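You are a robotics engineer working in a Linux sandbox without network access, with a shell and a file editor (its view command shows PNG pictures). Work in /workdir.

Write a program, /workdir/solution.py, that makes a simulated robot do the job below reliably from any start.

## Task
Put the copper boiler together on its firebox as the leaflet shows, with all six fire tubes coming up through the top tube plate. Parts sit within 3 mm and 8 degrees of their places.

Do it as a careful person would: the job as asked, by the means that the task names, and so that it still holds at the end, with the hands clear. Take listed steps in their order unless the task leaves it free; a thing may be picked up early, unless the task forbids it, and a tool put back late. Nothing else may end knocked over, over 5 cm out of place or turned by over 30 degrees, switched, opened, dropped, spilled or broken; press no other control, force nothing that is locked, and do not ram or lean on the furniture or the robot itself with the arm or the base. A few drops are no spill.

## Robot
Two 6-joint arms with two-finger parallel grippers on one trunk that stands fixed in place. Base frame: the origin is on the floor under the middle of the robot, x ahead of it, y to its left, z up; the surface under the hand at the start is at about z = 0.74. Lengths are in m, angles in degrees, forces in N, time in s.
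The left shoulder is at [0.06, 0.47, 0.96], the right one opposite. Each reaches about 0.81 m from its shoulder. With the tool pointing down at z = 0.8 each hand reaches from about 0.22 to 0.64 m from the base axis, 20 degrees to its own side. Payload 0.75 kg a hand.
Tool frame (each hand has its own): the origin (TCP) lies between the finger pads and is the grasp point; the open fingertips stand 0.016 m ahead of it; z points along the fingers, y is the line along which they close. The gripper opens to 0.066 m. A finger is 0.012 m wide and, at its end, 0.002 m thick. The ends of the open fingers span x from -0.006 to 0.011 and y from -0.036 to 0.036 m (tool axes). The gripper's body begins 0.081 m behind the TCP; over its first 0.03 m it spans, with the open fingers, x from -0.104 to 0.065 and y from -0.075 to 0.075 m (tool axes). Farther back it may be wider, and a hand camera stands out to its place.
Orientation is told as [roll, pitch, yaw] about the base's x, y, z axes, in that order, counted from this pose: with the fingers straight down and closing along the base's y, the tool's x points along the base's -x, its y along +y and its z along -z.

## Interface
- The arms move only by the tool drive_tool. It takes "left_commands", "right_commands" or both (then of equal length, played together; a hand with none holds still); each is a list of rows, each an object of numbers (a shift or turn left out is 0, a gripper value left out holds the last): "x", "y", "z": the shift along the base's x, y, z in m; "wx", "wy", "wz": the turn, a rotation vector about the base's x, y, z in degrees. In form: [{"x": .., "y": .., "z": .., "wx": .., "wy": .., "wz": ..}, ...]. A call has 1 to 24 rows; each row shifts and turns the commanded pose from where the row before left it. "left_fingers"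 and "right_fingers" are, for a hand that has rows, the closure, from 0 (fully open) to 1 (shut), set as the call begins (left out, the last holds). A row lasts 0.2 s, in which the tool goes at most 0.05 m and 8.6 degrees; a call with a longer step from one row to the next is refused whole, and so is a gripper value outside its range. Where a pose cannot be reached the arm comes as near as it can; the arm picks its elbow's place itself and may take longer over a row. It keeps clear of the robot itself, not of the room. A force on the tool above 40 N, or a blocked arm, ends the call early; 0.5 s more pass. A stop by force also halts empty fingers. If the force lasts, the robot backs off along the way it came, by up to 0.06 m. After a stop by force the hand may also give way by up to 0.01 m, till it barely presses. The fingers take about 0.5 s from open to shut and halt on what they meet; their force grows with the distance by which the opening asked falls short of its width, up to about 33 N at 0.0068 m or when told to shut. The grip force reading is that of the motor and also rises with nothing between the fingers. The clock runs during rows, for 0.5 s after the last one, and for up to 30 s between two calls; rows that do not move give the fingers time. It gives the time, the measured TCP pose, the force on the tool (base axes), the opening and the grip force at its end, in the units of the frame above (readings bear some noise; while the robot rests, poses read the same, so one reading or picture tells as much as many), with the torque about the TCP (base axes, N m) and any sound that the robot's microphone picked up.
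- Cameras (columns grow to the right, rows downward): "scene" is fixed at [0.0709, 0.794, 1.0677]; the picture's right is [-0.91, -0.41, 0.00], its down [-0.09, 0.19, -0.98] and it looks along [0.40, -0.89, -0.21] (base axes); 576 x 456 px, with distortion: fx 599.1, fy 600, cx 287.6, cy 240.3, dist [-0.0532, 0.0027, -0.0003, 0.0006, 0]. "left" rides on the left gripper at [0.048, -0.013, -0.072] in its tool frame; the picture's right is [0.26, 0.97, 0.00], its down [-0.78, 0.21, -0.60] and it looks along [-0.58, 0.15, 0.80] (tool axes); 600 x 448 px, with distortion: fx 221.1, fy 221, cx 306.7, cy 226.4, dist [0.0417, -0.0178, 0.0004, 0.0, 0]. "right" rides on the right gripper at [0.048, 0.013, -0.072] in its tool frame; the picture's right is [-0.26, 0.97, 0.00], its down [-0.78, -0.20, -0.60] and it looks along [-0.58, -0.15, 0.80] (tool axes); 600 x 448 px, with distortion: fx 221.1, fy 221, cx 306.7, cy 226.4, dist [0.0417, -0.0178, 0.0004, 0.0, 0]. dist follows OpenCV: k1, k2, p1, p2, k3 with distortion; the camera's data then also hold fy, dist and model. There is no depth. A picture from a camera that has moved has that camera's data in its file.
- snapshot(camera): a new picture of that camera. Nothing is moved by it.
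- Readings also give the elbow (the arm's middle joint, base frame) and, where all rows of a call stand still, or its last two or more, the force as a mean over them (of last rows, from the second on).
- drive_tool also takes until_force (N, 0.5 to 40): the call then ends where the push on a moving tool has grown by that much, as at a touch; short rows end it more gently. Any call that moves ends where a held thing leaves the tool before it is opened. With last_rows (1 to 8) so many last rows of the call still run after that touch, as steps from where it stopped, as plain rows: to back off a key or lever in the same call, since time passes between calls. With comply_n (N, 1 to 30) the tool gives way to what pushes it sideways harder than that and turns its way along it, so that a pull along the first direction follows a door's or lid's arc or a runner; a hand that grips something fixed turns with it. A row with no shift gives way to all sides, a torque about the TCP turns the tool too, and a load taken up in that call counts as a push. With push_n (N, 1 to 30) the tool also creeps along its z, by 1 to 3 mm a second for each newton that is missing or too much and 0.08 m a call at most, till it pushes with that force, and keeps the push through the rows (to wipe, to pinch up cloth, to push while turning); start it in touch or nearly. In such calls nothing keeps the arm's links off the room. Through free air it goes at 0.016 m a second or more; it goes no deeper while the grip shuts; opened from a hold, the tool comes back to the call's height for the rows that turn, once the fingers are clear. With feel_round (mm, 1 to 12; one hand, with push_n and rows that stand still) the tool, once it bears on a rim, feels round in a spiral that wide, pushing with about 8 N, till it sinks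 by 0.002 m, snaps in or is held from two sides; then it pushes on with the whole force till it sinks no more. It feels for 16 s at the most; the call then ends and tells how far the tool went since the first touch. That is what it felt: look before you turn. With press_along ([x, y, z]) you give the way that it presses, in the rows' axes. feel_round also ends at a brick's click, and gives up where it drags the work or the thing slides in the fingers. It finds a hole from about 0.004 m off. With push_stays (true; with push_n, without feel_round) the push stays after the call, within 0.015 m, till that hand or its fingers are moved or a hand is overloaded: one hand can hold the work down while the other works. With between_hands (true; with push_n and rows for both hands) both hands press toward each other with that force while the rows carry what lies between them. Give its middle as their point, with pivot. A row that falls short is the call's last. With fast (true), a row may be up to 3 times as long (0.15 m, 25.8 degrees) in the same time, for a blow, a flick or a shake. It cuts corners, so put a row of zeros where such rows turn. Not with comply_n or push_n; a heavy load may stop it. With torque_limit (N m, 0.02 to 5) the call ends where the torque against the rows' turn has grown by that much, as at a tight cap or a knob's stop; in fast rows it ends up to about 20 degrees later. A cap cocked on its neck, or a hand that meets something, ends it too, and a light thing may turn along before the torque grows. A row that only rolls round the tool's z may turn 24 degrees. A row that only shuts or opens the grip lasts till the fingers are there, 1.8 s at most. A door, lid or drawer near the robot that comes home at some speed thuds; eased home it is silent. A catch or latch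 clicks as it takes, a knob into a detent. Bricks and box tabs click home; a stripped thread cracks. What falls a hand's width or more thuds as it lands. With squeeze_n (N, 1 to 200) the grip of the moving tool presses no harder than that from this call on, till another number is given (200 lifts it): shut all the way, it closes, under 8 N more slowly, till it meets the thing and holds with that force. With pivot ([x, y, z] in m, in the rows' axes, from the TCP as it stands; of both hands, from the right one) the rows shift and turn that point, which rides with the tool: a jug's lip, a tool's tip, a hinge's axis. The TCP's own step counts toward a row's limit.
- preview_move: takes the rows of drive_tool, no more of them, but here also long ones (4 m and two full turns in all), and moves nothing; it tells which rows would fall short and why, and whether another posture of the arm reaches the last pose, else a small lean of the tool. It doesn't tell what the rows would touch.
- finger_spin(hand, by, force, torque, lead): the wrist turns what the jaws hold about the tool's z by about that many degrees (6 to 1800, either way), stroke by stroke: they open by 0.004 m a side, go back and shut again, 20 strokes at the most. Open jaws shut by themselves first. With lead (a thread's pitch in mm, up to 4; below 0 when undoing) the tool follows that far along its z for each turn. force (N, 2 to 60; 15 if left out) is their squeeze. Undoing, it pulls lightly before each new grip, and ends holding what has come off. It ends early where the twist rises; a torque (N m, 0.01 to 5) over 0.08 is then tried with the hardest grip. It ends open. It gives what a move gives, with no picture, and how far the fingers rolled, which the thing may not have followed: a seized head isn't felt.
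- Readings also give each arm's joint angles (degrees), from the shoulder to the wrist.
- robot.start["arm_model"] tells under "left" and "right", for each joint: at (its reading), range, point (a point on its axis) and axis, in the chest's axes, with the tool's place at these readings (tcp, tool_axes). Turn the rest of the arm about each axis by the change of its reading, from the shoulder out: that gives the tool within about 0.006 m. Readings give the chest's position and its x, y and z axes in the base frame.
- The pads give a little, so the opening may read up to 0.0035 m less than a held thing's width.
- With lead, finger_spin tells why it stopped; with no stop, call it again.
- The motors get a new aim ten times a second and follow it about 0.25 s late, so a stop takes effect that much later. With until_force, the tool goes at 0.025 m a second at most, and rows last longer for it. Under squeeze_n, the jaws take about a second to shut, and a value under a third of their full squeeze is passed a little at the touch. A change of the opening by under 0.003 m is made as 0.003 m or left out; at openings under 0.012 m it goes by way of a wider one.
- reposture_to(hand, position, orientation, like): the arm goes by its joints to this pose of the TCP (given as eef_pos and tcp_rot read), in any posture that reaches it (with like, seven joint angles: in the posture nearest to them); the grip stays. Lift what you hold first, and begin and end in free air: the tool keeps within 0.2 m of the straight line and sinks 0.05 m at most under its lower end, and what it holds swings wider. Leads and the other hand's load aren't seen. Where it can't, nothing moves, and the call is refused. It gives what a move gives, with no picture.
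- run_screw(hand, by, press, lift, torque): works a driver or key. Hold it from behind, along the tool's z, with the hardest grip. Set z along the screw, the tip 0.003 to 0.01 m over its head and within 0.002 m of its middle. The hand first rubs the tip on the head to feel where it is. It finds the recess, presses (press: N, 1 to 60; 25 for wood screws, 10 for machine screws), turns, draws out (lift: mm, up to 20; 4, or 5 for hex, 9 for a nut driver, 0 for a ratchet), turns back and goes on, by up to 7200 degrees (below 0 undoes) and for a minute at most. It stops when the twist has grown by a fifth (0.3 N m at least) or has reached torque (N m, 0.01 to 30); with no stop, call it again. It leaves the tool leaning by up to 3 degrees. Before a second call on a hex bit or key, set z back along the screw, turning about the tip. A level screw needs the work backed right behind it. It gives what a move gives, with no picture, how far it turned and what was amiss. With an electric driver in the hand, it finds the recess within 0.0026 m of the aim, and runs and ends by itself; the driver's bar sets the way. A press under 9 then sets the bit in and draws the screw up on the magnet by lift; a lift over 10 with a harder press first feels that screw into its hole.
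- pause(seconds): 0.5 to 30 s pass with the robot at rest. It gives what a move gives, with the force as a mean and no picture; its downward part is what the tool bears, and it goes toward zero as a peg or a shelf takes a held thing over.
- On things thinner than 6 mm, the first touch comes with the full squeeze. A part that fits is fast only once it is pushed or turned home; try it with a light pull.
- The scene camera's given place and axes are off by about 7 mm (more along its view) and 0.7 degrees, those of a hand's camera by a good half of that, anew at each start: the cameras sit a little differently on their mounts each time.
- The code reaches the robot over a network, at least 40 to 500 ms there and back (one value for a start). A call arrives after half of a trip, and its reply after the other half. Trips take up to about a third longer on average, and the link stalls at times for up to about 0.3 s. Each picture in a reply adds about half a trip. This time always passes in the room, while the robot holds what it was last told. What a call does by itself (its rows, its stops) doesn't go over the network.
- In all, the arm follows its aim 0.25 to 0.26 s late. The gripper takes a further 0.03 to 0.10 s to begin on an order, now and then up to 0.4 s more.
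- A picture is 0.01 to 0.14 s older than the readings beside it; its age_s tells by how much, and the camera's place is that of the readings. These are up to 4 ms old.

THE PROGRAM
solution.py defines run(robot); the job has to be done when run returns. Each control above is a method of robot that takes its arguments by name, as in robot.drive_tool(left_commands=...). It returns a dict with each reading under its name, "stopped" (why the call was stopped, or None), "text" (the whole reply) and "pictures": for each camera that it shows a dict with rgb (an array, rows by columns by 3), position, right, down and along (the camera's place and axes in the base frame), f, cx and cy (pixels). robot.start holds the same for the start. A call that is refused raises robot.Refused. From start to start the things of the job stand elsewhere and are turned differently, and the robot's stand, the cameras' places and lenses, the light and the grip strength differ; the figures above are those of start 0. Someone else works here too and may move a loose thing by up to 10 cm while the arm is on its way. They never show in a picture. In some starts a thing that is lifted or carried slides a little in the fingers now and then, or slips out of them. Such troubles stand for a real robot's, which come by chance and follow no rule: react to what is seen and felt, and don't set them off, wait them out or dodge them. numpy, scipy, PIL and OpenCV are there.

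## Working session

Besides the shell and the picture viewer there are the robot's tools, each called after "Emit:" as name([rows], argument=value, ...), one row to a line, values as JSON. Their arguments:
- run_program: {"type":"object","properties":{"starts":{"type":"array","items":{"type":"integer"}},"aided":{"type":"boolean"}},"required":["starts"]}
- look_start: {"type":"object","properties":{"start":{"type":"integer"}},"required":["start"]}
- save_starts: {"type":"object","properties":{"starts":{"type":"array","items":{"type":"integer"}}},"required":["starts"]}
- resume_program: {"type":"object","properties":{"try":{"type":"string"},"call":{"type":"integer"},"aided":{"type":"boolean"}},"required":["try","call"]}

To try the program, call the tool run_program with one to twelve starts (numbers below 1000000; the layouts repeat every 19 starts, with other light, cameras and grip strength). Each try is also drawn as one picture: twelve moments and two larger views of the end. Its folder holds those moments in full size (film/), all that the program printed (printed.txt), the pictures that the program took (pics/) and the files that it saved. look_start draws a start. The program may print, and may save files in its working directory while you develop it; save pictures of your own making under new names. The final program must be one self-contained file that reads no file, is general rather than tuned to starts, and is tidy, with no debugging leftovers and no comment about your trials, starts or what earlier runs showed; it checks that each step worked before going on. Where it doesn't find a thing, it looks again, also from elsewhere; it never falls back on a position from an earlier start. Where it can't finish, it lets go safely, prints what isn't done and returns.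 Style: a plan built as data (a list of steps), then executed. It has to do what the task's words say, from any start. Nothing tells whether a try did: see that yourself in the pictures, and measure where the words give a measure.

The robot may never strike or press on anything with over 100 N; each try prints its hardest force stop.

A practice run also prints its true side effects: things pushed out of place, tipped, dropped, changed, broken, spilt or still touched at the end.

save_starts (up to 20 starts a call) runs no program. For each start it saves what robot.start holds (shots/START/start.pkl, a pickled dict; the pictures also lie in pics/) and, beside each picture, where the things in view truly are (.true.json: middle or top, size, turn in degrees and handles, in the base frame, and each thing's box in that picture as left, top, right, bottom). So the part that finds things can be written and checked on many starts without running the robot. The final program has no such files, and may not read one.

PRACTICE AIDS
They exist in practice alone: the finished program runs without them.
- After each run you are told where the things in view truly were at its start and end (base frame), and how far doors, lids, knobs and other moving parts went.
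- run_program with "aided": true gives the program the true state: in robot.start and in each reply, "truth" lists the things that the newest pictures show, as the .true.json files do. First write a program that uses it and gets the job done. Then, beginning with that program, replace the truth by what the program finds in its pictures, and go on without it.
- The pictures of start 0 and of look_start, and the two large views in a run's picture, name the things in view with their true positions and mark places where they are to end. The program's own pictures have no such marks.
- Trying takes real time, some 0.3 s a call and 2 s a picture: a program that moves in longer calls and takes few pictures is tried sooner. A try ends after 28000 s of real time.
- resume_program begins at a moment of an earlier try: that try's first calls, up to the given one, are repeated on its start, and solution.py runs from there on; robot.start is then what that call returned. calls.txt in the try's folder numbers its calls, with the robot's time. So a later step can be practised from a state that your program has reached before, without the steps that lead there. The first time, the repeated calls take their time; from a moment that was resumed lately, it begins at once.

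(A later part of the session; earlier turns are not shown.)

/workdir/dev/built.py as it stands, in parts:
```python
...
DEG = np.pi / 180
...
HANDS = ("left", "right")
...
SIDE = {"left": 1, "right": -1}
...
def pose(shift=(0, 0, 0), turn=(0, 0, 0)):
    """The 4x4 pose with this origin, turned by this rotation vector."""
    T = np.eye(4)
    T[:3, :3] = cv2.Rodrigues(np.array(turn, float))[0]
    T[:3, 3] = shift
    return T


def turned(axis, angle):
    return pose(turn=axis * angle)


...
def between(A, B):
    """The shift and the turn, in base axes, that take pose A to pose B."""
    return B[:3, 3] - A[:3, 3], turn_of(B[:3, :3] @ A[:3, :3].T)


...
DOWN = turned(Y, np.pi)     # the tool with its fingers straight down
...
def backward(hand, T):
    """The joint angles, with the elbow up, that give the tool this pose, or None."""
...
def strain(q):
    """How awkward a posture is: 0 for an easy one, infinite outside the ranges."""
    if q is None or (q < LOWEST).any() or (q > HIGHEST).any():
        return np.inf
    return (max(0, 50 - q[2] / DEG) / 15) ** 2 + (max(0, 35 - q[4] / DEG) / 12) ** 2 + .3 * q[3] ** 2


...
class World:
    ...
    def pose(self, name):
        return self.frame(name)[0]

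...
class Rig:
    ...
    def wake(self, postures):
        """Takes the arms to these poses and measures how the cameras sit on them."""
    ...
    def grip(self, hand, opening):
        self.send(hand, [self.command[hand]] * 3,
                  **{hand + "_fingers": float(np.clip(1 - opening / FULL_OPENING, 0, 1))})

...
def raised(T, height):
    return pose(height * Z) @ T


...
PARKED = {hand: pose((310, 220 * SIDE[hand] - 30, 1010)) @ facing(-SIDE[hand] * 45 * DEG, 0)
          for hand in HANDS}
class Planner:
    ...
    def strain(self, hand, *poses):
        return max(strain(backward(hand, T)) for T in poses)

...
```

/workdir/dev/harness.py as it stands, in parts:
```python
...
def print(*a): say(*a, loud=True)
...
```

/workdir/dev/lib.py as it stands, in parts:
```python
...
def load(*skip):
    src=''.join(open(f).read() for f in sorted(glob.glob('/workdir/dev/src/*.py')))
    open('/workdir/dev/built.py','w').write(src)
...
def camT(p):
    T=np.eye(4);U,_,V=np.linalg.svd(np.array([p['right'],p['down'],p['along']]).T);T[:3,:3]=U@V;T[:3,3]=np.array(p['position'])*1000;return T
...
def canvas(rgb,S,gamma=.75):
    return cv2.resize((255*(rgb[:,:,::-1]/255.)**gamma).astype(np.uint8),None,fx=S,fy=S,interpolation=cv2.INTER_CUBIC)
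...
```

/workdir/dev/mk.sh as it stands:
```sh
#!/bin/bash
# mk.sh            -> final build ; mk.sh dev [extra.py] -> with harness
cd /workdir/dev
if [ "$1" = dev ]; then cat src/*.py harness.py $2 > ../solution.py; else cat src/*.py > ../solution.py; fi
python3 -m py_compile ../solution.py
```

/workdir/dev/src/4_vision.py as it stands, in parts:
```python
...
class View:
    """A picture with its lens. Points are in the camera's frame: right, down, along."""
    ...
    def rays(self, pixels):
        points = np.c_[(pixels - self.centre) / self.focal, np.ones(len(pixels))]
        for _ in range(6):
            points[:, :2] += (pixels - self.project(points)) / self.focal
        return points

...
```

```bash
cd /workdir/dev; cat src/6_moves.py src/7_eyes.py
```

```text
# ---------------------------------------------------------------- choosing poses and ways

Grasp = namedtuple("Grasp", "hand name tool in_hand place")
TRAVEL_GAP = 14
BACK_OFF = 32


def facing(azimuth, tilt):
    """The tool's turn with the fingers tilted from straight down toward this azimuth."""
    return turned(Z, azimuth) @ turned(Y, -tilt) @ DOWN


def heading(hand, point):
    x, y, _ = point - SHOULDER[hand]
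    return np.arctan2(y, x)


def aside(hand, T):
    """By how much the hand's back, seen from above, points past the arm's own heading."""
    return angle_between((T[:3, 2] - T[:3, 0]) * (1, 1, 0), radial(heading(hand, T[:3, 3])))


def raised(T, height):
    return pose(height * Z) @ T


def backed(T, distance):
    return T @ pose(-distance * Z)


def hand_at(hand, opening):
    return [(gripper_shape(hand, round(opening)), pose())]


PARKED = {hand: pose((310, 220 * SIDE[hand] - 30, 1010)) @ facing(-SIDE[hand] * 45 * DEG, 0)
          for hand in HANDS}


class Planner:
    """Picks grasps, viewpoints and ways that the arms reach and that keep clear of things."""

    def __init__(self, rig):
        self.rig, self.world = rig, rig.world

    def strain(self, hand, *poses):
        return max(strain(backward(hand, T)) for T in poses)

    def lift(self, hand, T, height):
        """Joint poses from T straight up to this height, or as far as the arm reaches."""
        path = [self.world.joints_for(hand, T)]
        for rise in np.arange(12, height - T[2, 3] + 12, 12):
            q = self.world.joints_for(hand, raised(T, rise))
            if strain(q) == np.inf:
                break
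            path.append(q)
        return path

    def way(self, hand, start, goal):
        """Joint paths up, over and down between two tool poses, as low as the things allow, or None."""
        rig, part = self.rig, self.rig.held[hand]
        moving = hand_at(hand, rig.opening[hand])
        moving += [(rig.kinds[part].shape, self.world.local[part])] if part else []
        bodies = rig.bodies(without=[hand, part])
        ends = [(T[:3, 3], gap(moving, T, bodies) - 1.5) for T in (start, goal)]

        def free(q):
            T = self.world.tool_at(hand, q)
            needed = min(TRAVEL_GAP, *(room + .4 * norm((T[:3, 3] - end)[:2]) for end, room in ends))
            return gap(moving, T, bodies) > needed

        if any(self.world.joints_for(hand, T) is None for T in (start, goal)) or ends[1][1] < -6:
            return None
        for height in np.arange(min(start[2, 3], goal[2, 3]), 1130, 12):
            up, down = self.lift(hand, start, height), self.lift(hand, goal, height)[::-1]
            a, b = up[-1], down[0]
            count = 2 + int(norm((b - a) * (500, 500, 400, 150, 200, 100)) / 22)
            over = list(a + (b - a) * (.5 - .5 * np.cos(np.linspace(0, np.pi, count + 1)[1:, None])))
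            if all(map(free, over[2::4] + over + up[1:] + down[1:])):
                return [path for path in (up[1:], over, down[1:]) if path]
        return None

    def route(self, hand, goal):
        """Joint paths from here to a pose, with a detour if there is no other way, or None."""
        start = self.rig.tool(hand)
        drawn_back = pose(20 * Z - 90 * radial(heading(hand, start[:3, 3]))) @ start
        for stops in ([], [drawn_back], [PARKED[hand]], [drawn_back, PARKED[hand]]):
            ends = [start, *stops, goal]
            legs = list(itertools.takewhile(bool, (self.way(hand, a, b) for a, b in zip(ends, ends[1:]))))
            if len(legs) > len(stops):
                return list(itertools.chain(*legs))
        return None

    def travel(self, hand, goal):
        paths = self.route(hand, goal)
        if not paths:
            raise NoWay(f"the {hand} hand has no free way")
        for path in paths:
            self.rig.drive(hand, path)

    def push_on(self, hand, goal):
        """Travels, and has the other hand make room if need be. Tells whether that had to."""
        try:
            self.travel(hand, goal)
            return False
        except NoWay:
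            if self.rig.adrift[hand] or self.rig.held[OTHER[hand]]:
                raise
        self.travel(OTHER[hand], PARKED[OTHER[hand]])
        self.travel(hand, goal)
        return True

    def rise(self, hand):
        """Takes the hand, and what it holds, straight up out of whatever it is among."""
        rig, part = self.rig, self.rig.held[hand]
        moving = hand_at(hand, rig.opening[hand])
        moving += [(rig.kinds[part].shape, self.world.local[part])] if part else []
        bodies = rig.bodies(without=[hand, part])
        path = list(itertools.takewhile(lambda q: gap(moving, self.world.tool_at(hand, q), bodies) < 35,
                                        self.lift(hand, rig.tool(hand), 1130)))
        if path[1:]:
            rig.drive(hand, path[1:], free=False)

    def park(self, hand):
        if norm(between(self.rig.tool(hand), PARKED[hand])[0]) > 40:
            self.push_on(hand, PARKED[hand])
        if self.rig.adrift[hand]:
            self.rig.jump(hand, PARKED[hand])

    def viewpoints(self, hand, target, distance, tilt, azimuth, avoid=()):
        """Free tool poses whose camera looks at the target, those nearest to the wish first."""
        mount, options = self.world.local[hand + " camera"], []
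        ray = mount[:3, :3] @ unit(np.array([0, -.39, 1]))
        for far, lean, turn in itertools.product(distance + np.arange(0, 121, 30), np.arange(0, 61, 10) * DEG,
                                                 np.arange(-60, 61, 15) * DEG):
            T = facing(heading(hand, target) + turn, lean)
            T[:3, 3] = target - carry(T, mount[:3, 3] + far * ray)
            off = angle_between(radial(heading(hand, target) + turn), radial(azimuth))
            cost = (far - distance) / 40 + ((lean - tilt) / (15 * DEG)) ** 2 + (off / (20 * DEG)) ** 2
            options.append((cost + self.strain(hand, T, raised(T, 20)), T))
        bodies = self.rig.bodies(without=HANDS) + list(avoid)
        for cost, T in sorted(options, key=lambda option: option[0]):
            if cost < np.inf and gap(hand_at(hand, FULL_OPENING), T, bodies) > 30:
                yield cost, T

    def doubt_after(self, watcher, T, kind, part, others):
        """How unsure (mm) a held part's foot stays after a picture with the watcher's tool at T."""
        to_camera, view = inv(T @ self.world.local[watcher + " camera"]), self.rig.views[watcher]
        others = [(shape, to_camera @ at) for shape, at in others + [(gripper_shape(watcher, FULL_OPENING), T)]]
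        edges = outline(view, kind.shape, to_camera @ part, others)
        rows = np.c_[view.trace(to_camera @ part, edges)[2], np.full(len(edges.points), EDGE_SWELL)]
        cov = inv(rows.T @ rows / EDGE_NOISE ** 2 + np.diag(np.r_[spread(1, 2), 1] ** -2.))
        return np.sqrt(np.trace(cov[:3, :3]) / 3)

    def placings(self, hand, step, in_hand):
        """(cost, the part's pose when let go) for the turns about its axis that the arm reaches."""
        firebox, options = self.world.pose("firebox"), []
        for turn in np.arange(0, 2 * np.pi - 1e-6, step.kind.period or 15 * DEG):
            part = firebox @ pose((*step.seat[:2], step.let_go), turn * Z)
            T = part @ inv(in_hand)
            cost = self.strain(hand, T)
            if cost < np.inf:
                cost = max(cost, self.strain(hand, raised(T, step.over + 10 - step.let_go)))
                options.append((cost + (aside(hand, T) / (35 * DEG)) ** 2, part))
        return sorted((option for option in options if option[0] < np.inf), key=lambda option: option[0])

    def best_placing(self, hand, name, step, in_hand, limit=np.inf):
        """The cheapest placing where the opened fingers keep clear, as (cost, the part's pose)."""
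        best, bodies = (limit, None), self.rig.bodies(without=[*HANDS, name])
        for cost, part in self.placings(hand, step, in_hand):
            if cost < best[0]:
                room = gap(hand_at(hand, free_opening(step.kind)), part @ inv(in_hand), bodies)
                if room > .5 and cost + max(0, 4 - room) / 2 < best[0]:
                    best = (cost + max(0, 4 - room) / 2, part)
        return best

    def grips(self, name, kind):
        """(cost, the part's pose, the tool's pose in the part) for the ways to take hold of a part."""
        part, height = self.world.pose(name), 2 * kind.shape.middle[2]
        ends = [part, part @ pose(height * Z, np.pi * X)] if kind.reversible else [part]
        for end, lean, flip, turn in itertools.product(
                ends, np.arange(20, 91, 10) * DEG, (0, np.pi), np.arange(0, 360, 15) * DEG):
            T = facing(turn, lean) @ turned(Z, flip)
            T[:3, 3] = kind.grip * Z - carry(T, PAD)
            if end[2, 2] > -.5 and (end @ T)[2, 2] < -.15:
                yield ((lean - 30 * DEG) / (25 * DEG)) ** 2 + flip, end, T

    def best_grasp(self, names, step, failed):
        """The best way to take one of these parts such that the same hold can put it in place.

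        Grasps like those that failed cost more.
        """
        middle = self.world.pose("firebox")[1, 3]
        options = [(cost + self.strain(hand, end @ T) + (aside(hand, end @ T) / (70 * DEG)) ** 2
                    + 2 * (SIDE[hand] * (end[1, 3] - middle) < 0), hand, name, end, T)
                   for name in names for cost, end, T in self.grips(name, step.kind) for hand in HANDS]
        best, placings = (np.inf, None), {}
        for cost, hand, name, end, T in sorted(options, key=lambda option: option[0]):
            if cost >= best[0]:
                break
            key = (hand, *(T[2] if not step.kind.period else T[:3, :3].ravel()).round(3))
            if key not in placings:
                placings[key] = self.best_placing(hand, name, step, inv(T))
            tool, (more, place) = end @ T, placings[key]
            cost += sum(3 * np.exp(-(norm(between(old, tool)[1]) / (30 * DEG)) ** 2)
                        for other, old in failed if other == hand)
            cost += more + max(0, self.strain(hand, backed(tool, BACK_OFF), raised(tool, 60)) - 3)
            if cost < best[0]:
                moving, bodies = hand_at(hand, wide_opening(step.kind)), self.rig.bodies(without=[*HANDS, name])
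                room = min(gap(moving, backed(tool, back), bodies) for back in (0, BACK_OFF / 2, BACK_OFF))
                own = gap(moving, tool, [(step.kind.shape, end)])
                if room > 1 and own > 0 and cost + max(0, 8 - room) / 2 < best[0]:
                    best = (cost + max(0, 8 - room) / 2, Grasp(hand, name, inv(self.world.pose(name)) @ tool, inv(T), place))
        if best[1] is None:
            raise Trouble(f"no hand can take the {step.kind.label}")
        return best[1]


# ---------------------------------------------------------------- finding things and checking them

LOOKOUTS = [(-60, 280), (-60, -280), (40, 280), (40, -280), (-110, 130), (-110, -130), (40, 60), (40, -60),
            (-150, 380), (-150, -380), (60, 420), (60, -420)]


class Eyes:
    """Takes the cameras to where they see things, and keeps the world in step with the pictures."""

    def __init__(self, rig, planner):
        self.rig, self.world, self.planner = rig, rig.world, planner
        self.numbers = itertools.count(1)

    def jolt(self, name):
        """The covariance of what may have happened to a thing unnoticed."""
        kind = self.rig.kinds[name]
        spin = 4 * bool(kind.period)
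        if name in self.rig.held.values():
            pads = inv(self.world.local[name]) @ pose(PAD)
            return about(pads, (2, .5, 2), (1, 8, 1)) + about(kind.grip * Z, (0, 0, 4), (0, 0, spin))
        if kind is FIREBOX:
            return about(0 * Z, (4, 4, 0), (0, 0, 3))
        return about(kind.shape.middle, (4, 4, 2), (3, 3, spin))

    def look(self, hands, *names):
        """Takes pictures. Tells for each thing: True if it is there, False if not, None if hidden."""
        rig, seen = self.rig, {}
        for hand in hands:
            rig.snap(hand)
        for name in dict.fromkeys(("firebox", "racks") + names):
            if name in rig.kinds:
                jolt = self.jolt(name)
                if name != "racks" and any(rig.has_shifted(name, hand, jolt) for hand in hands):
                    self.world.loosen(name, jolt)
                verdicts = [rig.see(name, hand) for hand in hands]
                seen[name] = any(verdicts) or (False if False in verdicts else None)
        return [seen.get(name) for name in names]

    def watch_from(self, hand, viewpoints):
        """Moves a free hand to the first of these (cost, pose)s that it has a way to."""
        if self.rig.opening[hand] < FULL_OPENING - 5:
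            self.rig.grip(hand, FULL_OPENING)
        for _, T in itertools.islice(viewpoints, 6):
            try:
                self.planner.travel(hand, T)
                return True
            except NoWay:
                if self.rig.adrift[hand]:
                    self.planner.park(hand)
        return False

    def face(self, hand, target, distance, tilt=15, turn=0):
        """Points a hand's camera at a place, with the other hand out of the way."""
        self.planner.park(OTHER[hand])
        other = [(gripper_shape(OTHER[hand], FULL_OPENING), self.rig.tool(OTHER[hand]))]
        return self.watch_from(hand, self.planner.viewpoints(
            hand, target, distance, tilt * DEG, heading(hand, target) + turn * DEG, other))

    def nearer_hand(self, point):
        return "left" if point[1] > WORKPLACE[1] else "right"

    def is_there(self, name):
        """Looks at a thing from close by, and from elsewhere while it is not seen."""
        target = carry(self.world.pose(name), self.rig.kinds[name].shape.middle)
        hand = self.nearer_hand(target)
        for hand, tilt, turn in ((hand, 30, 0), (hand, 45, 35), (OTHER[hand], 45, -35)):
            if self.face(hand, target, 220, tilt, turn * SIDE[hand]) and self.look([hand], name)[0]:
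                return True
        return False

    def lookouts(self):
        """Names the hands as they stand, then takes one to one lookout after another."""
        yield from HANDS
        for x, y in LOOKOUTS:
            middle = self.world.pose("racks") if "racks" in self.rig.kinds else pose(WORKPLACE)
            target = carry(middle, (x, y, 0))
            if self.face(self.nearer_hand(target), target, 320, 0):
                yield self.nearer_hand(target)

    def search(self, kind):
        """Finds one more thing of this kind."""
        name = kind.label if kind is FIREBOX else f"{kind.label} #{next(self.numbers)}"
        for hand in self.lookouts():
            self.look([hand])
            if self.rig.find(name, kind, hand):
                self.world.loosen(name, self.jolt(name))
                if "racks" not in self.rig.kinds or self.is_there(name):
                    return name
                del self.rig.kinds[name]
        raise Trouble(f"the {kind.label} can't be found")

    def find_kit(self):
        """Finds the firebox, the racks beside it and the tubes in them."""
        rig = self.rig
        for hand in HANDS:
            rig.snap(hand)
            rig.see_fingers(hand)
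        self.search(FIREBOX)
        rig.put("racks", RACKS, "firebox", pose(), about(0 * Z, (10, 10, .2), (.05, .05, 3)))
        self.world.attach("racks", None)
        self.world.attach("firebox", "racks")
        self.look(HANDS)
        for slot in RACK_SLOTS:
            rig.put(f"{TUBE.label} #{next(self.numbers)}", TUBE, "racks", pose(slot),
                    about(0 * Z, .4, (.7, .7, 0)))

    def calibrate(self):
        """Looks at the kit from several postures, which shows each arm's flaws."""
        names, seen = [name for name, kind in self.rig.kinds.items() if kind.grip], set()
        for hand in HANDS:
            for distance, tilt, turn in ((250, 10, 0), (200, 45, 20), (170, 20, -25)):
                if self.face(hand, carry(self.world.pose("firebox"), 50 * Z), distance, tilt, turn):
                    seen.update(itertools.compress(names, self.look([hand], *names)))
                    self.rig.see_fingers(hand)
        for name in names:
            if name not in seen and not self.is_there(name):
                del self.rig.kinds[name]
```

```bash
cd /workdir/dev; cat src/8_job.py harness.py lib.py t2.py x5.py sh.py
```

```text
# ---------------------------------------------------------------- the job

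STEP_TRIES = 6
# Where a part is aimed, from its seat, in one stroke after another.
AIMS = [(0, 0), (0, 0), (0, 0), (.8, 0), (-.8, 0), (0, .8), (0, -.8), (0, 0), (0, 0), (0, 0)]
HOVER = 6       # the height over a rim from which a stroke begins
ENTERED = 3.5   # how far under a rim a part has surely gone in


def spin_of(T):
    return np.arctan2(T[1, 0] - T[0, 1], T[0, 0] + T[1, 1])


class Job:
    """Carries out the plan."""

    def __init__(self, robot):
        self.rig = Rig(robot)
        self.world, self.planner = self.rig.world, Planner(self.rig)
        self.eyes = Eyes(self.rig, self.planner)
        self.fitted = {}    # the part that each finished step has put in, by the step's label

    def loose_parts(self, kind=None):
        return [name for name, other in self.rig.kinds.items()
                if other.grip and name not in self.fitted.values() and (kind is None or other is kind)]

    def find_parts(self):
        """Searches for the parts that the open steps need and whose places are unknown."""
        for kind in (SHELL, FUNNEL, PLATE, HOOD, TUBE):
            needed = sum(step.kind is kind and step.label not in self.fitted for step in PLAN)
            while len(self.loose_parts(kind)) < needed:
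                self.eyes.search(kind)

    # ------------------------------------------------------------ taking a part

    def reach(self, hand, goal, tolerance):
        for _ in range(3):
            if norm(between(self.rig.tool(hand), goal)[0]) > tolerance:
                self.rig.glide(hand, goal)

    def take(self, grasp):
        rig, hand, name = self.rig, grasp.hand, grasp.name
        kind = rig.kinds[name]

        def aim():
            return self.world.pose(name) @ grasp.tool

        def check():
            if self.eyes.look([hand], name)[0] is False and not self.eyes.look([OTHER[hand]], name)[0]:
                raise Trouble(f"the {kind.label} is not where it was")

        check()
        for distance in (BACK_OFF, 12):
            rig.glide(hand, backed(aim(), distance))
            check()
        self.reach(hand, aim(), 1.3)
        rig.grip(hand, 0)
        if not rig.feels(hand, kind):
            raise Trouble(f"the {kind.label} is not in the fingers")
        rig.hold(hand, name)
        axis = self.world.pose(name)[:3, 2]
        rig.glide(hand, pose(30 * (axis if axis[2] > .995 else Z)) @ rig.tool(hand), 5)

    # ------------------------------------------------------------ fitting it

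    def post_watcher(self, grasp, step):
        """Takes the free hand to where its camera sees best how the part goes in."""
        planner, hand, watcher = self.planner, grasp.hand, OTHER[grasp.hand]
        pick, place = self.world.pose(grasp.name) @ grasp.tool, grasp.place @ inv(grasp.in_hand)
        shape, rise = gripper_shape(hand, wide_opening(step.kind)), step.over - step.let_go
        avoid = [(shape, T) for T in (self.rig.tool(hand), pick, raised(pick, 70), place, raised(place, rise))]
        avoid.append((step.kind.shape, raised(grasp.place, rise)))
        target = carry(self.world.pose("firebox"), (*step.seat[:2], np.mean(step.rims) + 15))
        sideways = np.arctan2(place[1, 2], place[0, 2]) - SIDE[watcher] * np.pi / 2
        hover = raised(grasp.place, step.rims[0] + HOVER - step.let_go)
        others = self.rig.bodies(without=[*HANDS, grasp.name]) + [(shape, hover @ inv(grasp.in_hand))]
        options = [(cost + 12 * planner.doubt_after(watcher, T, step.kind, hover, others), T)
                   for cost, T in itertools.islice(
                       planner.viewpoints(watcher, target, 180, 35 * DEG, sideways, avoid), 25)]
        if not self.eyes.watch_from(watcher, sorted(options, key=lambda option: option[0])):
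            planner.park(watcher)

    def watch(self, hand):
        """Measures with both cameras how the held part lies in the hand and over the firebox."""
        name = self.rig.held[hand]
        self.world.loosen(name, self.eyes.jolt(name) / 16)
        if self.eyes.look(HANDS, "firebox", name)[0] is False:
            raise Trouble("the firebox is not where it was")

    def tool_for(self, hand, target, height):
        """The tool's pose that holds the part upright at this height over its target."""
        part = self.world.pose("firebox") @ raised(target, height)
        return part @ inv(self.world.local[self.rig.held[hand]])

    def height(self, hand):
        return self.world.relative(self.rig.held[hand], "firebox")[0][2, 3]

    def stroke(self, hand, target, rim, depth):
        """Aims with the wrist, which has no play, and dips the part in with the shoulder alone."""
        world, in_hand = self.world, self.world.local[self.rig.held[hand]]
        goal, weight = self.tool_for(hand, target, rim) @ in_hand, 1 / spread(.05, 1)
        q, used = world.joints[hand].copy(), [1, 3, 4, 5]
        for _ in range(4):
            part = world.tool_at(hand, q) @ in_hand
            rates = adjoint(pose(-part[:3, 3])) @ forward(hand, q)[1]
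            miss = np.concatenate(between(part, goal))
            q[used] += np.linalg.lstsq(rates[:, used] * weight[:, None], miss * weight, rcond=None)[0]
        path = np.tile(q, (6, 1))
        path[:, 1] = np.r_[world.joints[hand][1],
                           np.linspace(world.joints[hand][1], q[1] - depth / rates[2, 1], 5)]
        self.rig.drive(hand, path, free=False)

    def enter(self, hand, target, rim):
        """Tries once to get the held part's foot past a rim."""
        self.rig.glide(hand, self.tool_for(hand, target, rim + HOVER), 5)
        self.watch(hand)
        self.reach(hand, self.tool_for(hand, target, rim + HOVER), 3)
        for depth in (10, 16):
            self.stroke(hand, target, rim, depth)
            self.watch(hand)
            if self.height(hand) < rim - ENTERED:
                return True
        return False

    def lower(self, hand, target, step):
        """Takes the entered part down to where it is let go."""
        for extra in (1, 5):
            self.rig.glide(hand, self.tool_for(hand, target, step.let_go - extra), 3, free=False)
            if self.height(hand) < step.let_go + 2.5:
                return True
        return False

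    def fit(self, grasp, step):
        rig, hand, name = self.rig, grasp.hand, grasp.name
        self.eyes.look([hand], name)
        place = self.planner.best_placing(hand, name, step, self.world.local[name])[1]
        if place is None:
            raise Trouble(f"the {step.kind.label} can't be fitted as it is held")
        seat = pose((*step.seat[:2], 0), spin_of(inv(self.world.pose("firebox")) @ place) * Z)
        if self.planner.push_on(hand, self.tool_for(hand, seat, step.over)):
            self.post_watcher(grasp._replace(place=place), step)
        self.watch(hand)
        for aim in AIMS:
            target = pose((*aim, 0)) @ seat
            rims = [rim for rim in step.rims if self.height(hand) > rim - ENTERED]
            if all(self.enter(hand, target, rim) for rim in rims) and self.lower(hand, seat, step):
                return raised(seat, step.seat[2])
            rim = min((rim for rim in step.rims if rim > self.height(hand) - HOVER), default=step.rims[0])
            rig.glide(hand, raised(rig.tool(hand), max(10, rim + 10 - self.height(hand))), 5, free=False)
        raise Trouble(f"the {step.kind.label} does not go in")

    def do(self, step, tried):
        rig = self.rig
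        grasp = self.planner.best_grasp(self.loose_parts(step.kind), step, tried)
        hand, name, pick = grasp.hand, grasp.name, self.world.pose(grasp.name) @ grasp.tool
        tried.append((hand, pick))
        rig.grip(hand, wide_opening(step.kind))
        self.planner.push_on(hand, raised(backed(pick, BACK_OFF), 40))
        self.post_watcher(grasp, step)
        self.take(grasp)
        seat = self.fit(grasp, step)
        rig.release(hand)
        rig.put(name, step.kind, "firebox", seat, about(0 * Z, (.5, .5, 3), (1, 1, 2 * bool(step.kind.period))))
        rig.glide(hand, raised(rig.tool(hand), 40), 5)
        if not (self.eyes.look(HANDS, name)[0] or self.eyes.is_there(name)) or not self.is_seated(name, step):
            raise Trouble(f"the {step.label} did not stay in its place")
        self.fitted[step.label] = name

    def is_seated(self, name, step):
        T = self.world.relative(name, "firebox")[0]
        return norm(T[:3, 3] - step.seat) < 3 and angle_between(T[:3, 2], Z) < 5 * DEG

    # ------------------------------------------------------------ after a trouble

    def set_down(self, hand):
        """Puts the held part, turned as it is, on the nearest free spot of the board."""
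        rig, name = self.rig, self.rig.held[hand]
        board, bodies = self.world.pose("racks"), rig.bodies(without=[*HANDS, name, "board"])
        moving = hand_at(hand, FULL_OPENING) + [(rig.kinds[name].shape, self.world.local[name])]
        cloud = carry(inv(board) @ self.world.pose(name), rig.kinds[name].shape.cloud)
        foot = np.r_[cloud[:, :2].mean(0), cloud[:, 2].min()]
        goals = [pose(board[:3, :3] @ ((x, y, 0) - foot)) @ rig.tool(hand)
                 for x in range(-150, 51, 25) for y in range(-270, 271, 30)]
        for goal in sorted(goals, key=lambda T: norm(T[:3, 3] - rig.tool(hand)[:3, 3])):
            above = raised(goal, 25)
            if (self.planner.strain(hand, goal, above) < 4 and gap(moving, goal, bodies) > 25
                    and self.planner.route(hand, above)):
                self.planner.travel(hand, above)
                return rig.glide(hand, raised(goal, -3), 4, free=False)
        raise Trouble(f"there is no room to set the {rig.kinds[name].label} down")

    def clear_hands(self):
        """Gets both hands empty and away from the things."""
        rig = self.rig
        for hand in sorted(HANDS, key=lambda hand: bool(rig.held[hand])):
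            name = rig.held[hand]
            if name and rig.feels(hand, rig.kinds[name]):
                self.planner.rise(hand)
                self.eyes.look([hand], name)
                self.set_down(hand)
                rig.release(hand)
            elif name:
                rig.release(hand)
                del rig.kinds[name]
            elif rig.opening[hand] < FULL_OPENING - 5:
                rig.grip(hand, rig.opening[hand] + 6)
            self.planner.rise(hand)
            self.planner.park(hand)

    def take_stock(self):
        """Forgets the things that are no longer where they were."""
        names = ["firebox"] + self.loose_parts()
        for name, seen in zip(names, self.eyes.look(HANDS, *names)):
            if not seen and name in self.rig.kinds and not self.eyes.is_there(name):
                del self.rig.kinds[name]

    def attempt(self, step):
        """Does a step, and after a trouble takes stock and does it anew."""
        tried = []
        for tries_left in reversed(range(STEP_TRIES)):
            try:
                if "firebox" not in self.rig.kinds:
                    self.eyes.search(FIREBOX)
                self.find_parts()
                return self.do(step, tried)
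            except Trouble as trouble:
                if not tries_left:
                    raise
                print(f"{step.label}: {trouble}; trying again")
            self.clear_hands()
            self.take_stock()

    def prepare(self):
        self.rig.wake(PARKED)
        self.eyes.find_kit()
        self.find_parts()
        self.eyes.calibrate()

    def run(self):
        try:
            self.prepare()
            for step in PLAN:
                self.attempt(step)
        except Trouble as trouble:
            print(f"Giving up: {trouble}.")
        self.clear_hands()
        missing = [step.label for step in PLAN if step.label not in self.fitted]
        print("Not done: " + ", ".join(missing) if missing else "The boiler is put together.")


def run(robot):
    Job(robot).run()


# ================= DEV HARNESS =================
import pickle, copy, traceback, time
np.set_printoptions(precision=1, suppress=True, linewidth=200, sign=' ', floatmode='fixed')
REC = dict(looks=[], moves=[], calls=[], lines=[], marks={})
KINDS = {k.label: k for k in (RACKS, FIREBOX, TUBE, SHELL, PLATE, HOOD, FUNNEL)}
class Spy:
    def __init__(s, robot): s.r = robot; s.start = robot.start; s.Refused = robot.Refused; s.truth = {}; s.n = 0
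    def __getattr__(s, k):
        def f(**a):
            r = getattr(s.r, k)(**a); s.n += 1
            if r.get('truth'): s.truth = r['truth']
            if k != 'snapshot':
                REC['calls'].append((s.n, k, a, {x: y for x, y in r.items() if x != 'pictures'}))
                for l in r['text'].split('\n'):
                    if 'stops so far' not in l and any(w in l for w in ('reach', 'stop', 'sound', 'short', 'heard', 'left the', 'clear of')): say('!!', l[:160], loud=True)
            return r
        return f
def say(*a, loud=False):
    t = '[%d] ' % SPY.n + ' '.join(('%.1f' % x if isinstance(x, float) else str(x)) for x in a); t = t.replace('True', 'T').replace('False', 'F').replace('None', '-'); REC['lines'].append(t)
    if LOUD or loud: _print(t)
_print = print
def print(*a): say(*a, loud=True)
def wrap(cls, name, before=None, after=None):
    f = getattr(cls, name)
    def g(s, *a, **k):
        before and before(s, *a, **k); r = f(s, *a, **k); after and after(s, r, *a, **k); return r
    setattr(cls, name, g)
def _pic(s, p, hand):
    REC['looks'].append(dict(n=SPY.n, hand=hand, pic={**p, 'rgb': cv2.imencode('.jpg', p['rgb'], [cv2.IMWRITE_JPEG_QUALITY, 100, cv2.IMWRITE_JPEG_SAMPLING_FACTOR, cv2.IMWRITE_JPEG_SAMPLING_FACTOR_444])[1]}, world={k: (v.astype(np.float32) if k == 'cov' else copy.deepcopy(v)) for k, v in s.world.__dict__.items()}, opening=dict(s.opening), held=dict(s.held), names={n: k.label for n, k in s.kinds.items()}, truth=SPY.truth, seen=[]))
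wrap(Rig, 'picture', after=_pic)
def _cmp(s, m, name, hand, doubt=0):
    T = s.world.relative(name, hand + ' camera')[0]
    [L for L in REC['looks'][-4:] if L['hand'] == hand][-1]['seen'].append((name, m and round(float(m.quality), 2), m and m.count, T @ twisted(m.twist) if m else T, np.ndim(doubt) > 0))
wrap(Rig, 'compare', after=_cmp)
def _d0(s, hand, path, free=True): REC['moves'].append(dict(n=SPY.n, hand=hand, q0=s.world.joints[hand].copy(), path=np.array(path), lag=s.lag[hand].copy(), free=free, held=s.held[hand]))
def _d1(s, r, hand, path, free=True): REC['moves'][-1]['q1'] = s.world.joints[hand].copy()
wrap(Rig, 'drive', _d0, _d1)
def _do(s, step, tried):
    st = lambda o, skip: copy.deepcopy({k: v for k, v in o.__dict__.items() if k not in skip})
    REC['marks'][SPY.n] = dict(world=st(s.world, ()), rig=st(s.rig, ('robot', 'world', 'kinds', 'views', 'reply')), kinds={n: k.label for n, k in s.rig.kinds.items()}, fitted=dict(s.fitted)); say('STEP', step.label); s.step = step
wrap(Job, 'do', _do)
def foot(s, name): return s.world.relative(name, 'firebox')[0][:3, 3] - s.step.seat * (1, 1, 0)
def qs(k): return ' | '.join(L['hand'][0] + ' ' + ' '.join('%s%s' % (x[0][:5] + x[0][-1] + '*' * x[4] + ':', x[1] and '%.2f/%d' % x[1:3]) for x in {y[0]: y for y in L['seen']}.values()) for L in REC['looks'][-k:])
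wrap(Eyes, 'look', after=lambda s, r, hands, *a: say('  look', qs(len(hands))))
wrap(Job, 'take', lambda s, g: say('take', g.name, g.hand, 'lean %.0f' % (np.arccos(-g.in_hand[2, 2]) / DEG)))
wrap(Rig, 'hold', lambda s, h, n: say('hold', s.opening[h], carry(s.world.relative(h + ' tool', n)[0], PAD)))
wrap(Job, 'watch', lambda s, h: say('at', foot(s, s.rig.held[h])), lambda s, r, h: say('seen', foot(s, s.rig.held[h])))
wrap(Job, 'stroke', after=lambda s, r, h, t, rim, d: say('stroke', d, foot(s, s.rig.held[h]), s.rig.reply[h + '_contact_force']))
wrap(Job, 'lower', after=lambda s, r, h, t, st: say('lower', r, foot(s, s.rig.held[h])))
wrap(Job, 'is_seated', after=lambda s, r, n, st: say('seated', r, foot(s, n)))
wrap(Rig, 'has_shifted', after=lambda s, r, n, h, j: r and say('  JOLT', n, h, [x[1] for x in [L for L in REC['looks'][-4:] if L['hand'] == h][-1]['seen'][-2:]]))
wrap(Rig, 'find', after=lambda s, r, n, k, c: say('find', n, c, r, *((carry(s.world.pose(n), k.shape.middle), 'tilt %.0f' % (np.arccos(s.world.pose(n)[2, 2]) / DEG)) if r else ())))
wrap(Eyes, 'is_there', after=lambda s, r, n: say('is_there', n, r))
def restore(job, run, n):
    import glob
    m = pickle.load(open(glob.glob('/workdir/runs/%s*/rec.pkl' % run)[0], 'rb'))['marks'][n]; SPY.n = n
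    job.world.__dict__.update(m['world']); job.rig.__dict__.update(m['rig']); job.rig.kinds.update({n: KINDS[l] for n, l in m['kinds'].items()}); job.fitted.update(m['fitted'])
    job.eyes.numbers = itertools.count(100); job.rig.take_in(SPY.pause(seconds=.5))
    for h in HANDS: job.rig.snap(h)
def run(robot):
    global SPY
    SPY = Spy(robot); t0 = time.time(); job = Job(SPY)
    try:
        MAIN(job)
    except Exception:
        _print(traceback.format_exc()[-900:])
    finally:
        REC['world'] = job.world.__dict__; REC['kinds'] = {n: k.label for n, k in job.rig.kinds.items()}
        _print('calls', SPY.n, 'strokes', sum('stroke' in l for l in REC['lines']), 'cpu %.0f' % time.process_time())
        pickle.dump(REC, open('rec.pkl', 'wb')); open('lines.txt', 'w').write('\n'.join(REC['lines']) + '\n')
LOUD = False
MAIN = Job.run
import glob,pickle,sys,time,os
def load(*skip):
    src=''.join(open(f).read() for f in sorted(glob.glob('/workdir/dev/src/*.py')))
    open('/workdir/dev/built.py','w').write(src)
load()
from built import *
import built
np.set_printoptions(precision=2,suppress=True,linewidth=200,sign=' ',floatmode='fixed')
def camT(p):
    T=np.eye(4);U,_,V=np.linalg.svd(np.array([p['right'],p['down'],p['along']]).T);T[:3,:3]=U@V;T[:3,3]=np.array(p['position'])*1000;return T
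def toolT(r,h):
    T=np.eye(4);T[:3,:3]=Rotation.from_euler('xyz',r[h+'_tcp_rot'],degrees=True).as_matrix();T=T@DOWN;T[:3,3]=np.array(r[h+'_eef_pos'])*1000;return T
def canvas(rgb,S,gamma=.75):
    return cv2.resize((255*(rgb[:,:,::-1]/255.)**gamma).astype(np.uint8),None,fx=S,fy=S,interpolation=cv2.INTER_CUBIC)
def dots(im,view,T,edges,S,col=None):
    if len(edges.points)==0: return
    u,n,_=view.trace(T,edges);off,c=view.nearest_edges(u,n,edges.colours,2)
    for p,o,w in zip(u,off,c):
        cv2.circle(im,tuple(((p+.5)*S*8-4).astype(int)),8,col or ((0,255,0) if w>.3 and abs(o)<1 else (255,0,255)),-1,cv2.LINE_AA,3)
def shade(im,view,bodies,S,step=2):
    g=np.stack(np.meshgrid(np.arange(0,600,step),np.arange(0,448,step)),-1).reshape(-1,2).astype(float)
    P=np.c_[(g-view.centre)/view.focal,np.ones(len(g))]
    for _ in range(15): P[:,:2]+=(g-view.project(P))/view.focal
    t,c=cast(bodies,P);m=cv2.resize((c==COLOURS.index('robot')).reshape(-1,600//step).astype(np.uint8),im.shape[1::-1],interpolation=cv2.INTER_NEAREST)
    cv2.drawContours(im,cv2.findContours(m,cv2.RETR_LIST,cv2.CHAIN_APPROX_NONE)[0],-1,(0,255,255),1)
import copy
KINDS={k.label:k for k in (RACKS,FIREBOX,TUBE,SHELL,PLATE,HOOD,FUNNEL)}
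def rec(run):
    d=glob.glob('/workdir/runs/%s'%run) or glob.glob('/workdir/runs/%s*'%run);assert len(d)==1,d
    return pickle.load(open(d[0]+'/rec.pkl','rb'))
def rig_at(L):
    class R: start={}
    rig=Rig(R);rig.world.__dict__.update(copy.deepcopy(L['world']));rig.opening=dict(L['opening']);rig.held=dict(L['held'])
    rig.kinds={n:KINDS[l] for n,l in L['names'].items()};rig.world.cov=rig.world.cov.astype(float)
    return rig
def pic_of(L): return {**L['pic'],'rgb':cv2.imdecode(L['pic']['rgb'],1)}
def show(L,S=3,size=420,pad=14,names=None,full=False):
    rig=rig_at(L);p=pic_of(L);v=View(p);im=canvas(p['rgb'],S);U=[];txt=[]
    last={s[0]:s for s in L['seen']}
    for n,s in last.items():
        if s[1] is None or n not in rig.kinds: continue
        C=inv(rig.world.pose(L['hand']+' camera'))
        if 'firebox' in last and last['firebox'][1]: C=last['firebox'][3]@inv(rig.world.pose('firebox'))
        oth=[(sh,C@at) for sh,at in rig.bodies(without=[n,L['hand']])]+([(gripper_shape(L['hand'],round(rig.opening[L['hand']])),inv(rig.world.local[L['hand']+' camera']))] if L['hand']!='scene' else [])
        e=outline(v,rig.kinds[n].shape,s[3],oth);dots(im,v,s[3],e,S);txt.append('%s %.2f/%d'%(n[:5]+n[-1],s[1],s[2]))
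        if n not in ('firebox','racks') or len(last)<=2: U.append(v.project(carry(s[3],rig.kinds[n].shape.cloud if n!='firebox' else [[0,0,0],[0,0,120]])))
    if U and not full:
        U=np.clip(np.vstack(U),0,(600,448));c=(U.min(0)+U.max(0))/2;r=int(max(60,(U.max(0)-U.min(0)).max()/2+pad)*S)
        im=cv2.getRectSubPix(im,(2*r,2*r),tuple(map(float,c*S)))
    im=cv2.resize(im,(size,size*im.shape[0]//im.shape[1]),interpolation=cv2.INTER_AREA)
    H=size*3//4 if full else size;im=im[:H];im=cv2.copyMakeBorder(im,0,H-im.shape[0],0,0,0)
    for i,t in enumerate(['%d %s'%(L['n'],L['hand'])]+txt): cv2.putText(im,t,(3,14+14*i),0,.45,(0,255,255),1,cv2.LINE_AA)
    return im
def sheet(ims,cols,name='a'):
    ims=ims+[ims[0]*0]*(-len(ims)%cols);cv2.imwrite('/workdir/v/%s.png'%name,np.vstack([np.hstack(ims[i:i+cols]) for i in range(0,len(ims),cols)]))
def rig_end(R):
    class S: start={}
    rig=Rig(S);rig.world.__dict__.update(copy.deepcopy(R['world']));r=R['calls'][-1][3];rig.opening={h:1000*r[h+'_opening'] for h in HANDS};rig.kinds={n:KINDS[l] for n,l in R['kinds'].items()};return rig
from lib import *
import json
for run in sys.argv[1:]:
    R=rec(run);rig=rig_at(R['looks'][-1]);pl=Planner(rig);k=int(run.split('start')[1].strip('/'))
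    tr={t['name']:t for c in('scene','left','right') for t in json.load(open('/workdir/shots/%d/pics/000_%s.true.json'%(k,c)))['things']};out=[]
    for n,st in (('copper boiler shell',6),('top tube plate',7),('black smoke hood',8),('brass topped funnel pipe',9)):
        t=tr[n];kind=PLAN[st].kind;Rm=turned(Z,(t['yaw']+90)*DEG)@turned(Y,np.pi/2) if t['tilt']>45 else pose()
        rig.put(n,kind,None,pose(np.array(t['centre'])*1000)@Rm@pose(-kind.shape.middle),0)
    for n,st in (('copper boiler shell',6),('top tube plate',7),('black smoke hood',8),('brass topped funnel pipe',9)):
        try: g=pl.best_grasp([n],PLAN[st],[]);out.append('%s %s %.0f'%(n[-5:],g.hand,np.arccos(-g.in_hand[2,2])/DEG))
        except Trouble as e: out.append(str(e))
    print(run,out)
def MAIN(job):
    rig=job.rig; rig.wake(PARKED); hand='left'
    for y in (0,120,250,330):
        out=[]
        for x in (90,130,170,190,210,230,250):
            if np.hypot(x-60,y-470)<200: continue
            T=pose((x,y,990))@facing(heading(hand,np.array([x,y,0])),0); s,t=between(rig.command[hand],T)
            rows=[dict(zip(("x","y","z","wx","wy","wz"),np.r_[s/1000,t/DEG].tolist()))]+[dict(z=-.012)]*23
            r=rig.robot.r.preview_move(left_commands=rows); import re
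            m=re.search(r'row (\d+): ([^;)]*)',r['text']); out.append((x,990-12*(int(m[1])-1),m[2][-12:]) if m else (x,'ok'))
        _print(y,out)
    _print(r['text'][:600], list(r))
from lib import *
R=rec(sys.argv[1]);a=sys.argv[2:];full='full' in a;ns=[int(x) for x in a if x!='full']
sheet([show(min(R['looks'],key=lambda L:abs(L['n']-n)),size=600 if full else 340,full=full) for n in ns],2 if full else 4)
```

View /workdir/shots/16/pics/000_scene.png

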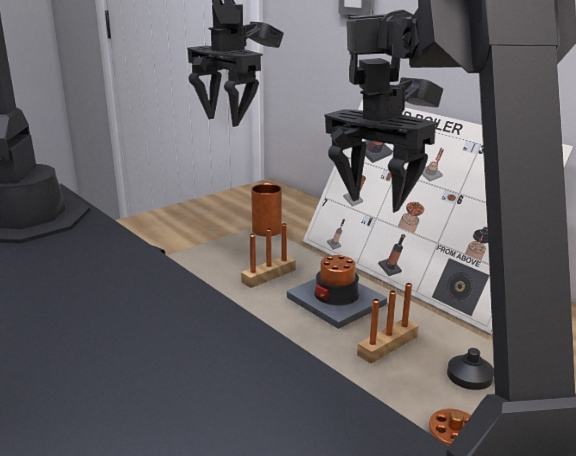

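```bash
cd /workdir/dev; python3 - <<'E'
import json
for k in range(19):
    tr={t['name']:t for c in('scene','left','right') for t in json.load(open('/workdir/shots/%d/pics/000_%s.true.json'%(k,c)))['things']}
    print(k,' '.join('%s(%d,%d,%d)t%d y%d'%(n[:9],*[round(x*1000) for x in t['centre']],t['tilt'],t['yaw']) for n,t in tr.items() if any(w in n for w in('firebox','shell','plate','hood','funnel'))))
E
ls /workdir/runs | tail -20
```

```text
0 copper bo(515,264,794)t0 y-107 top tube (364,-304,762)t0 y-66 black smo(558,-316,769)t0 y158 brass top(376,313,772)t0 y34 boiler fi(485,-33,784)t0 y-90
1 copper bo(367,265,794)t0 y62 top tube (404,-362,760)t16 y-25 black smo(496,-332,769)t0 y70 brass top(451,265,781)t0 y94 boiler fi(485,-33,784)t0 y-90
2 copper bo(369,235,794)t0 y16 top tube (297,-330,762)t0 y12 black smo(439,-319,769)t0 y-158 brass top(376,307,772)t0 y172 boiler fi(385,-33,784)t0 y-90
3 copper bo(477,255,791)t14 y78 top tube (391,-325,762)t0 y45 black smo(424,-423,765)t11 y-84 brass top(296,268,772)t0 y150 boiler fi(435,-83,784)t0 y-90
4 copper bo(503,209,794)t0 y94 top tube (343,-395,762)t0 y-39 black smo(464,-382,769)t0 y165 brass top(395,177,781)t0 y70 boiler fi(435,-83,784)t0 y-90
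5 copper bo(299,302,791)t16 y-99 top tube (267,-288,762)t0 y8 black smo(404,-376,765)t10 y-117 brass top(456,279,781)t0 y-34 boiler fi(385,-33,784)t0 y-90
6 copper bo(459,298,794)t0 y66 top tube (312,-256,762)t0 y-11 black smo(426,-320,766)t12 y39 brass top(370,331,781)t0 y-18 boiler fi(435,17,784)t0 y-90
7 copper bo(479,154,794)t0 y-64 top tube (379,-418,759)t14 y121 black smo(482,-371,769)t0 y-17 brass top(383,218,781)t0 y-96 boiler fi(485,-83,784)t0 y-90
8 copper bo(458,142,794)t0 y146 top tube (391,-401,762)t0 y-158 black smo(559,-412,769)t0 y28 brass top(353,129,781)t0 y-100 boiler fi(485,-133,784)t0 y-90
9 copper bo(389,275,794)t0 y93 top tube (323,-297,762)t0 y178 black smo(429,-334,769)t0 y-24 brass top(322,243,781)t0 y-26 boiler fi(385,-33,784)t0 y-90
10 copper bo(350,300,794)t0 y41 top tube (235,-301,762)t0 y65 black smo(392,-235,769)t0 y132 brass top(282,321,781)t0 y-179 boiler fi(335,17,784)t0 y-90
11 copper bo(501,218,794)t0 y158 top tube (368,-363,762)t0 y-60 black smo(499,-326,769)t0 y-111 brass top(333,271,752)t89 y11 boiler fi(435,-83,784)t0 y-90
12 copper bo(476,172,794)t0 y-29 top tube (366,-435,762)t0 y177 black smo(464,-438,769)t0 y177 brass top(292,131,781)t0 y-95 boiler fi(435,-133,784)t0 y-90
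13 copper bo(522,280,791)t14 y158 top tube (324,-279,762)t0 y-112 black smo(453,-363,767)t15 y-164 brass top(446,236,781)t0 y170 boiler fi(435,-33,784)t0 y-90
14 copper bo(424,190,794)t0 y143 top tube (345,-415,759)t15 y39 black smo(320,-319,769)t0 y73 brass top(294,191,781)t0 y-170 boiler fi(385,-83,784)t0 y-90
15 copper bo(343,158,794)t0 y33 top tube (325,-412,760)t17 y143 black smo(416,-339,769)t0 y178 brass top(311,271,752)t89 y-149 boiler fi(435,-83,784)t0 y-90
16 copper bo(472,304,794)t0 y172 top tube (282,-284,762)t0 y-24 black smo(387,-234,769)t0 y175 brass top(242,371,752)t89 y13 boiler fi(385,17,784)t0 y-90
17 copper bo(515,228,794)t0 y17 top tube (362,-311,762)t0 y5 black smo(513,-293,769)t0 y165 brass top(469,321,772)t0 y-73 boiler fi(485,-33,784)t0 y-90
18 copper bo(505,296,794)t0 y-167 top tube (325,-267,762)t0 y19 black smo(494,-276,769)t0 y9 brass top(310,299,781)t0 y-34 boiler fi(435,17,784)t0 y-90
010_start4
010_start9
011_start9
012_start11
012_start3
013_start1
013_start11
013_start12
013_start13
013_start15
013_start16
013_start3
013_start5
013_start7
013_start8
014_start11
014_start14
014_start3
014_start8
015_start3
```

```bash
cd /workdir/dev; export OMP_NUM_THREADS=1; python3 - <<'E'
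from lib import *
for k in (16,3,10):
    s=pickle.load(open('/workdir/shots/%d/start.pkl'%k,'rb'));p=s['pictures']['scene'];v=View(p);T=camT(p)
    if k==16:
        for px in ((165,251),(300,337),(440,425),(85,203)):
            r=T[:3,:3]@v.rays(np.array([px],float))[0]
            print(px,[T[:3,3]+r*(z-T[2,3])/r[2] for z in (833,)])
s=pickle.load(open('/workdir/shots/16/start.pkl','rb'))
cv2.imwrite('/workdir/v/a.png',np.hstack([canvas(s['pictures'][h]['rgb'],1,.6) for h in HANDS]))
E
grep -h "out of reach\|short" /workdir/runs/014_start3/lines.txt | head -5
```

```text
(165, 251) [array([ 183.97,  210.16,  833.00])]
(300, 337) [array([ 191.79, -106.97,  833.00])]
(440, 425) [array([ 197.36, -313.42,  833.00])]
(85, 203) [array([ 169.57,  491.82,  833.00])]
[360] !! left hand out of reach, approached as far as the arm can: row 8 (row 8: the arm would meet the robot's body; short by 0.006 m and 0.0 degrees)
[360] funnel: the left arm fell short of its aim; trying again
[377] !! left hand out of reach, approached as far as the arm can: row 7 (row 7: the arm would meet the robot's body; short by 0.005 m and 0.0 degrees)
[377] funnel: the left arm fell short of its aim; trying again
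[391] !! left hand out of reach, approached as far as the arm can: row 7 (row 7: the arm would meet the robot's body; short by 0.004 m and 0.0 degrees)
```

View /workdir/v/a.png

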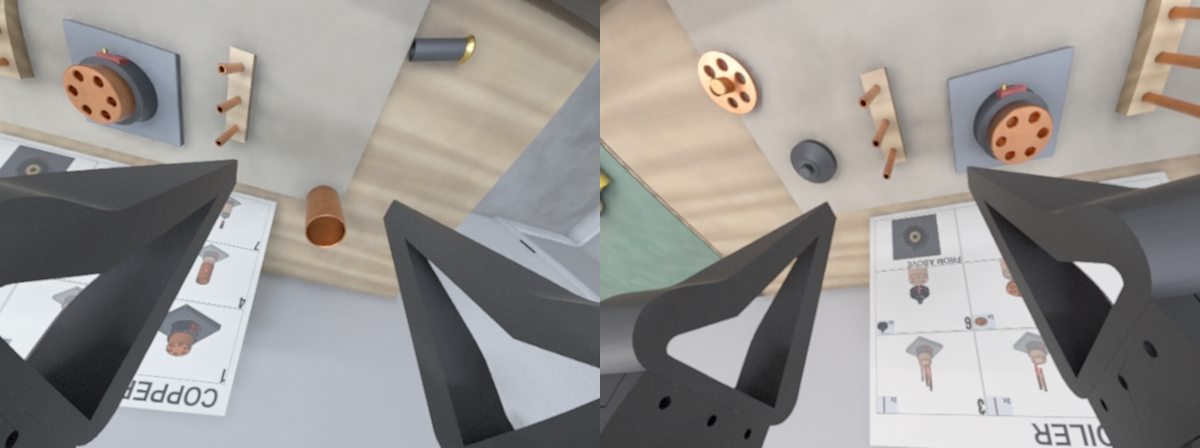

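```bash
cd /workdir/dev; cat > x6.py <<'E'
def MAIN(job):
    import re
    rig=job.rig; rig.wake(PARKED); rng=np.random.default_rng(1); out=[]
    for hand in HANDS:
        rig.grip(hand,40)
        n=0
        while n<(130 if hand=='left' else 40):
            p=np.array([rng.uniform(205,320),SIDE[hand]*rng.uniform(150,430),990]); az=rng.uniform(-np.pi,np.pi)
            T=pose(p)@turned(Z,rng.uniform(-np.pi,np.pi))@turned(Y,rng.uniform(0,45)*DEG); T=T@turned(Z,az)@DOWN
            if max(strain(backward(hand,raised(T,-d))) for d in (0,120,240))>10: continue
            n+=1; s,t=between(rig.command[hand],T)
            rows=[dict(zip(("x","y","z","wx","wy","wz"),np.r_[s/1000,t/DEG].tolist()))]+[dict(z=-.0105)]*23
            r=rig.robot.r.preview_move(**{hand+'_commands':rows}); out.append((hand,T,r['text']))
    pickle.dump(out,open('probe.pkl','wb'))
E
./mk.sh dev x6.py
```

```text
(no output)
```

Emit:
run_program(starts=[16], aided=true)

```text
start 16: the program ran to its end; ended at 19 s after 177 calls; force stops 0; side effects: none; picture: runs/016_start16/film.png
truly, at the start (base frame, m): copper fire tube middle [0.321, 0.152, 0.795], turned -90.0 degrees; copper fire tube middle [0.321, -0.118, 0.795], turned -90.0 degrees; copper fire tube middle [0.355, 0.152, 0.795], turned -90.0 degrees; copper fire tube middle [0.355, -0.118, 0.795], turned -90.0 degrees; copper fire tube middle [0.389, 0.152, 0.795], turned -90.0 degrees; copper fire tube middle [0.389, -0.118, 0.795], turned -90.0 degrees; copper boiler shell middle [0.472, 0.304, 0.794], turned 172.0 degrees; top tube plate middle [0.282, -0.284, 0.762], turned -24.0 degrees; black smoke hood middle [0.387, -0.234, 0.769], turned 175.0 degrees; brass topped funnel pipe middle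 [0.242, 0.371, 0.752], turned 13.0 degrees; boiler firebox middle [0.385, 0.017, 0.784], turned -90.0 degrees; boiler kit board middle [0.335, 0.017, 0.754], turned -90.0 degrees; boiler leaflet middle [0.597, 0.017, 0.873], turned -90.0 degrees
truly, at the end (base frame, m): copper fire tube middle [0.321, 0.152, 0.795], turned -90.0 degrees; copper fire tube middle [0.321, -0.118, 0.795], turned -90.0 degrees; copper fire tube middle [0.355, 0.152, 0.795], turned -90.0 degrees; copper fire tube middle [0.355, -0.118, 0.795], turned -90.0 degrees; copper fire tube middle [0.389, 0.152, 0.795], turned -90.0 degrees; copper fire tube middle [0.389, -0.118, 0.795], turned -90.0 degrees; copper boiler shell middle [0.472, 0.304, 0.794], turned 172.0 degrees; top tube plate middle [0.282, -0.284, 0.762], turned -24.0 degrees; black smoke hood middle [0.387, -0.234, 0.769], turned 175.0 degrees; brass topped funnel pipe middle [0.242, 0.371, 0.752], turned 13.0 degrees; boiler firebox middle [0.385, 0.017, 0.784], turned -90.0 degrees; boiler kit board middle [0.335, 0.017, 0.754], turned -90.0 degrees; boiler leaflet middle [0.597, 0.017, 0.873], turned -90.0 degrees
calls 7 strokes 0 cpu 1
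```

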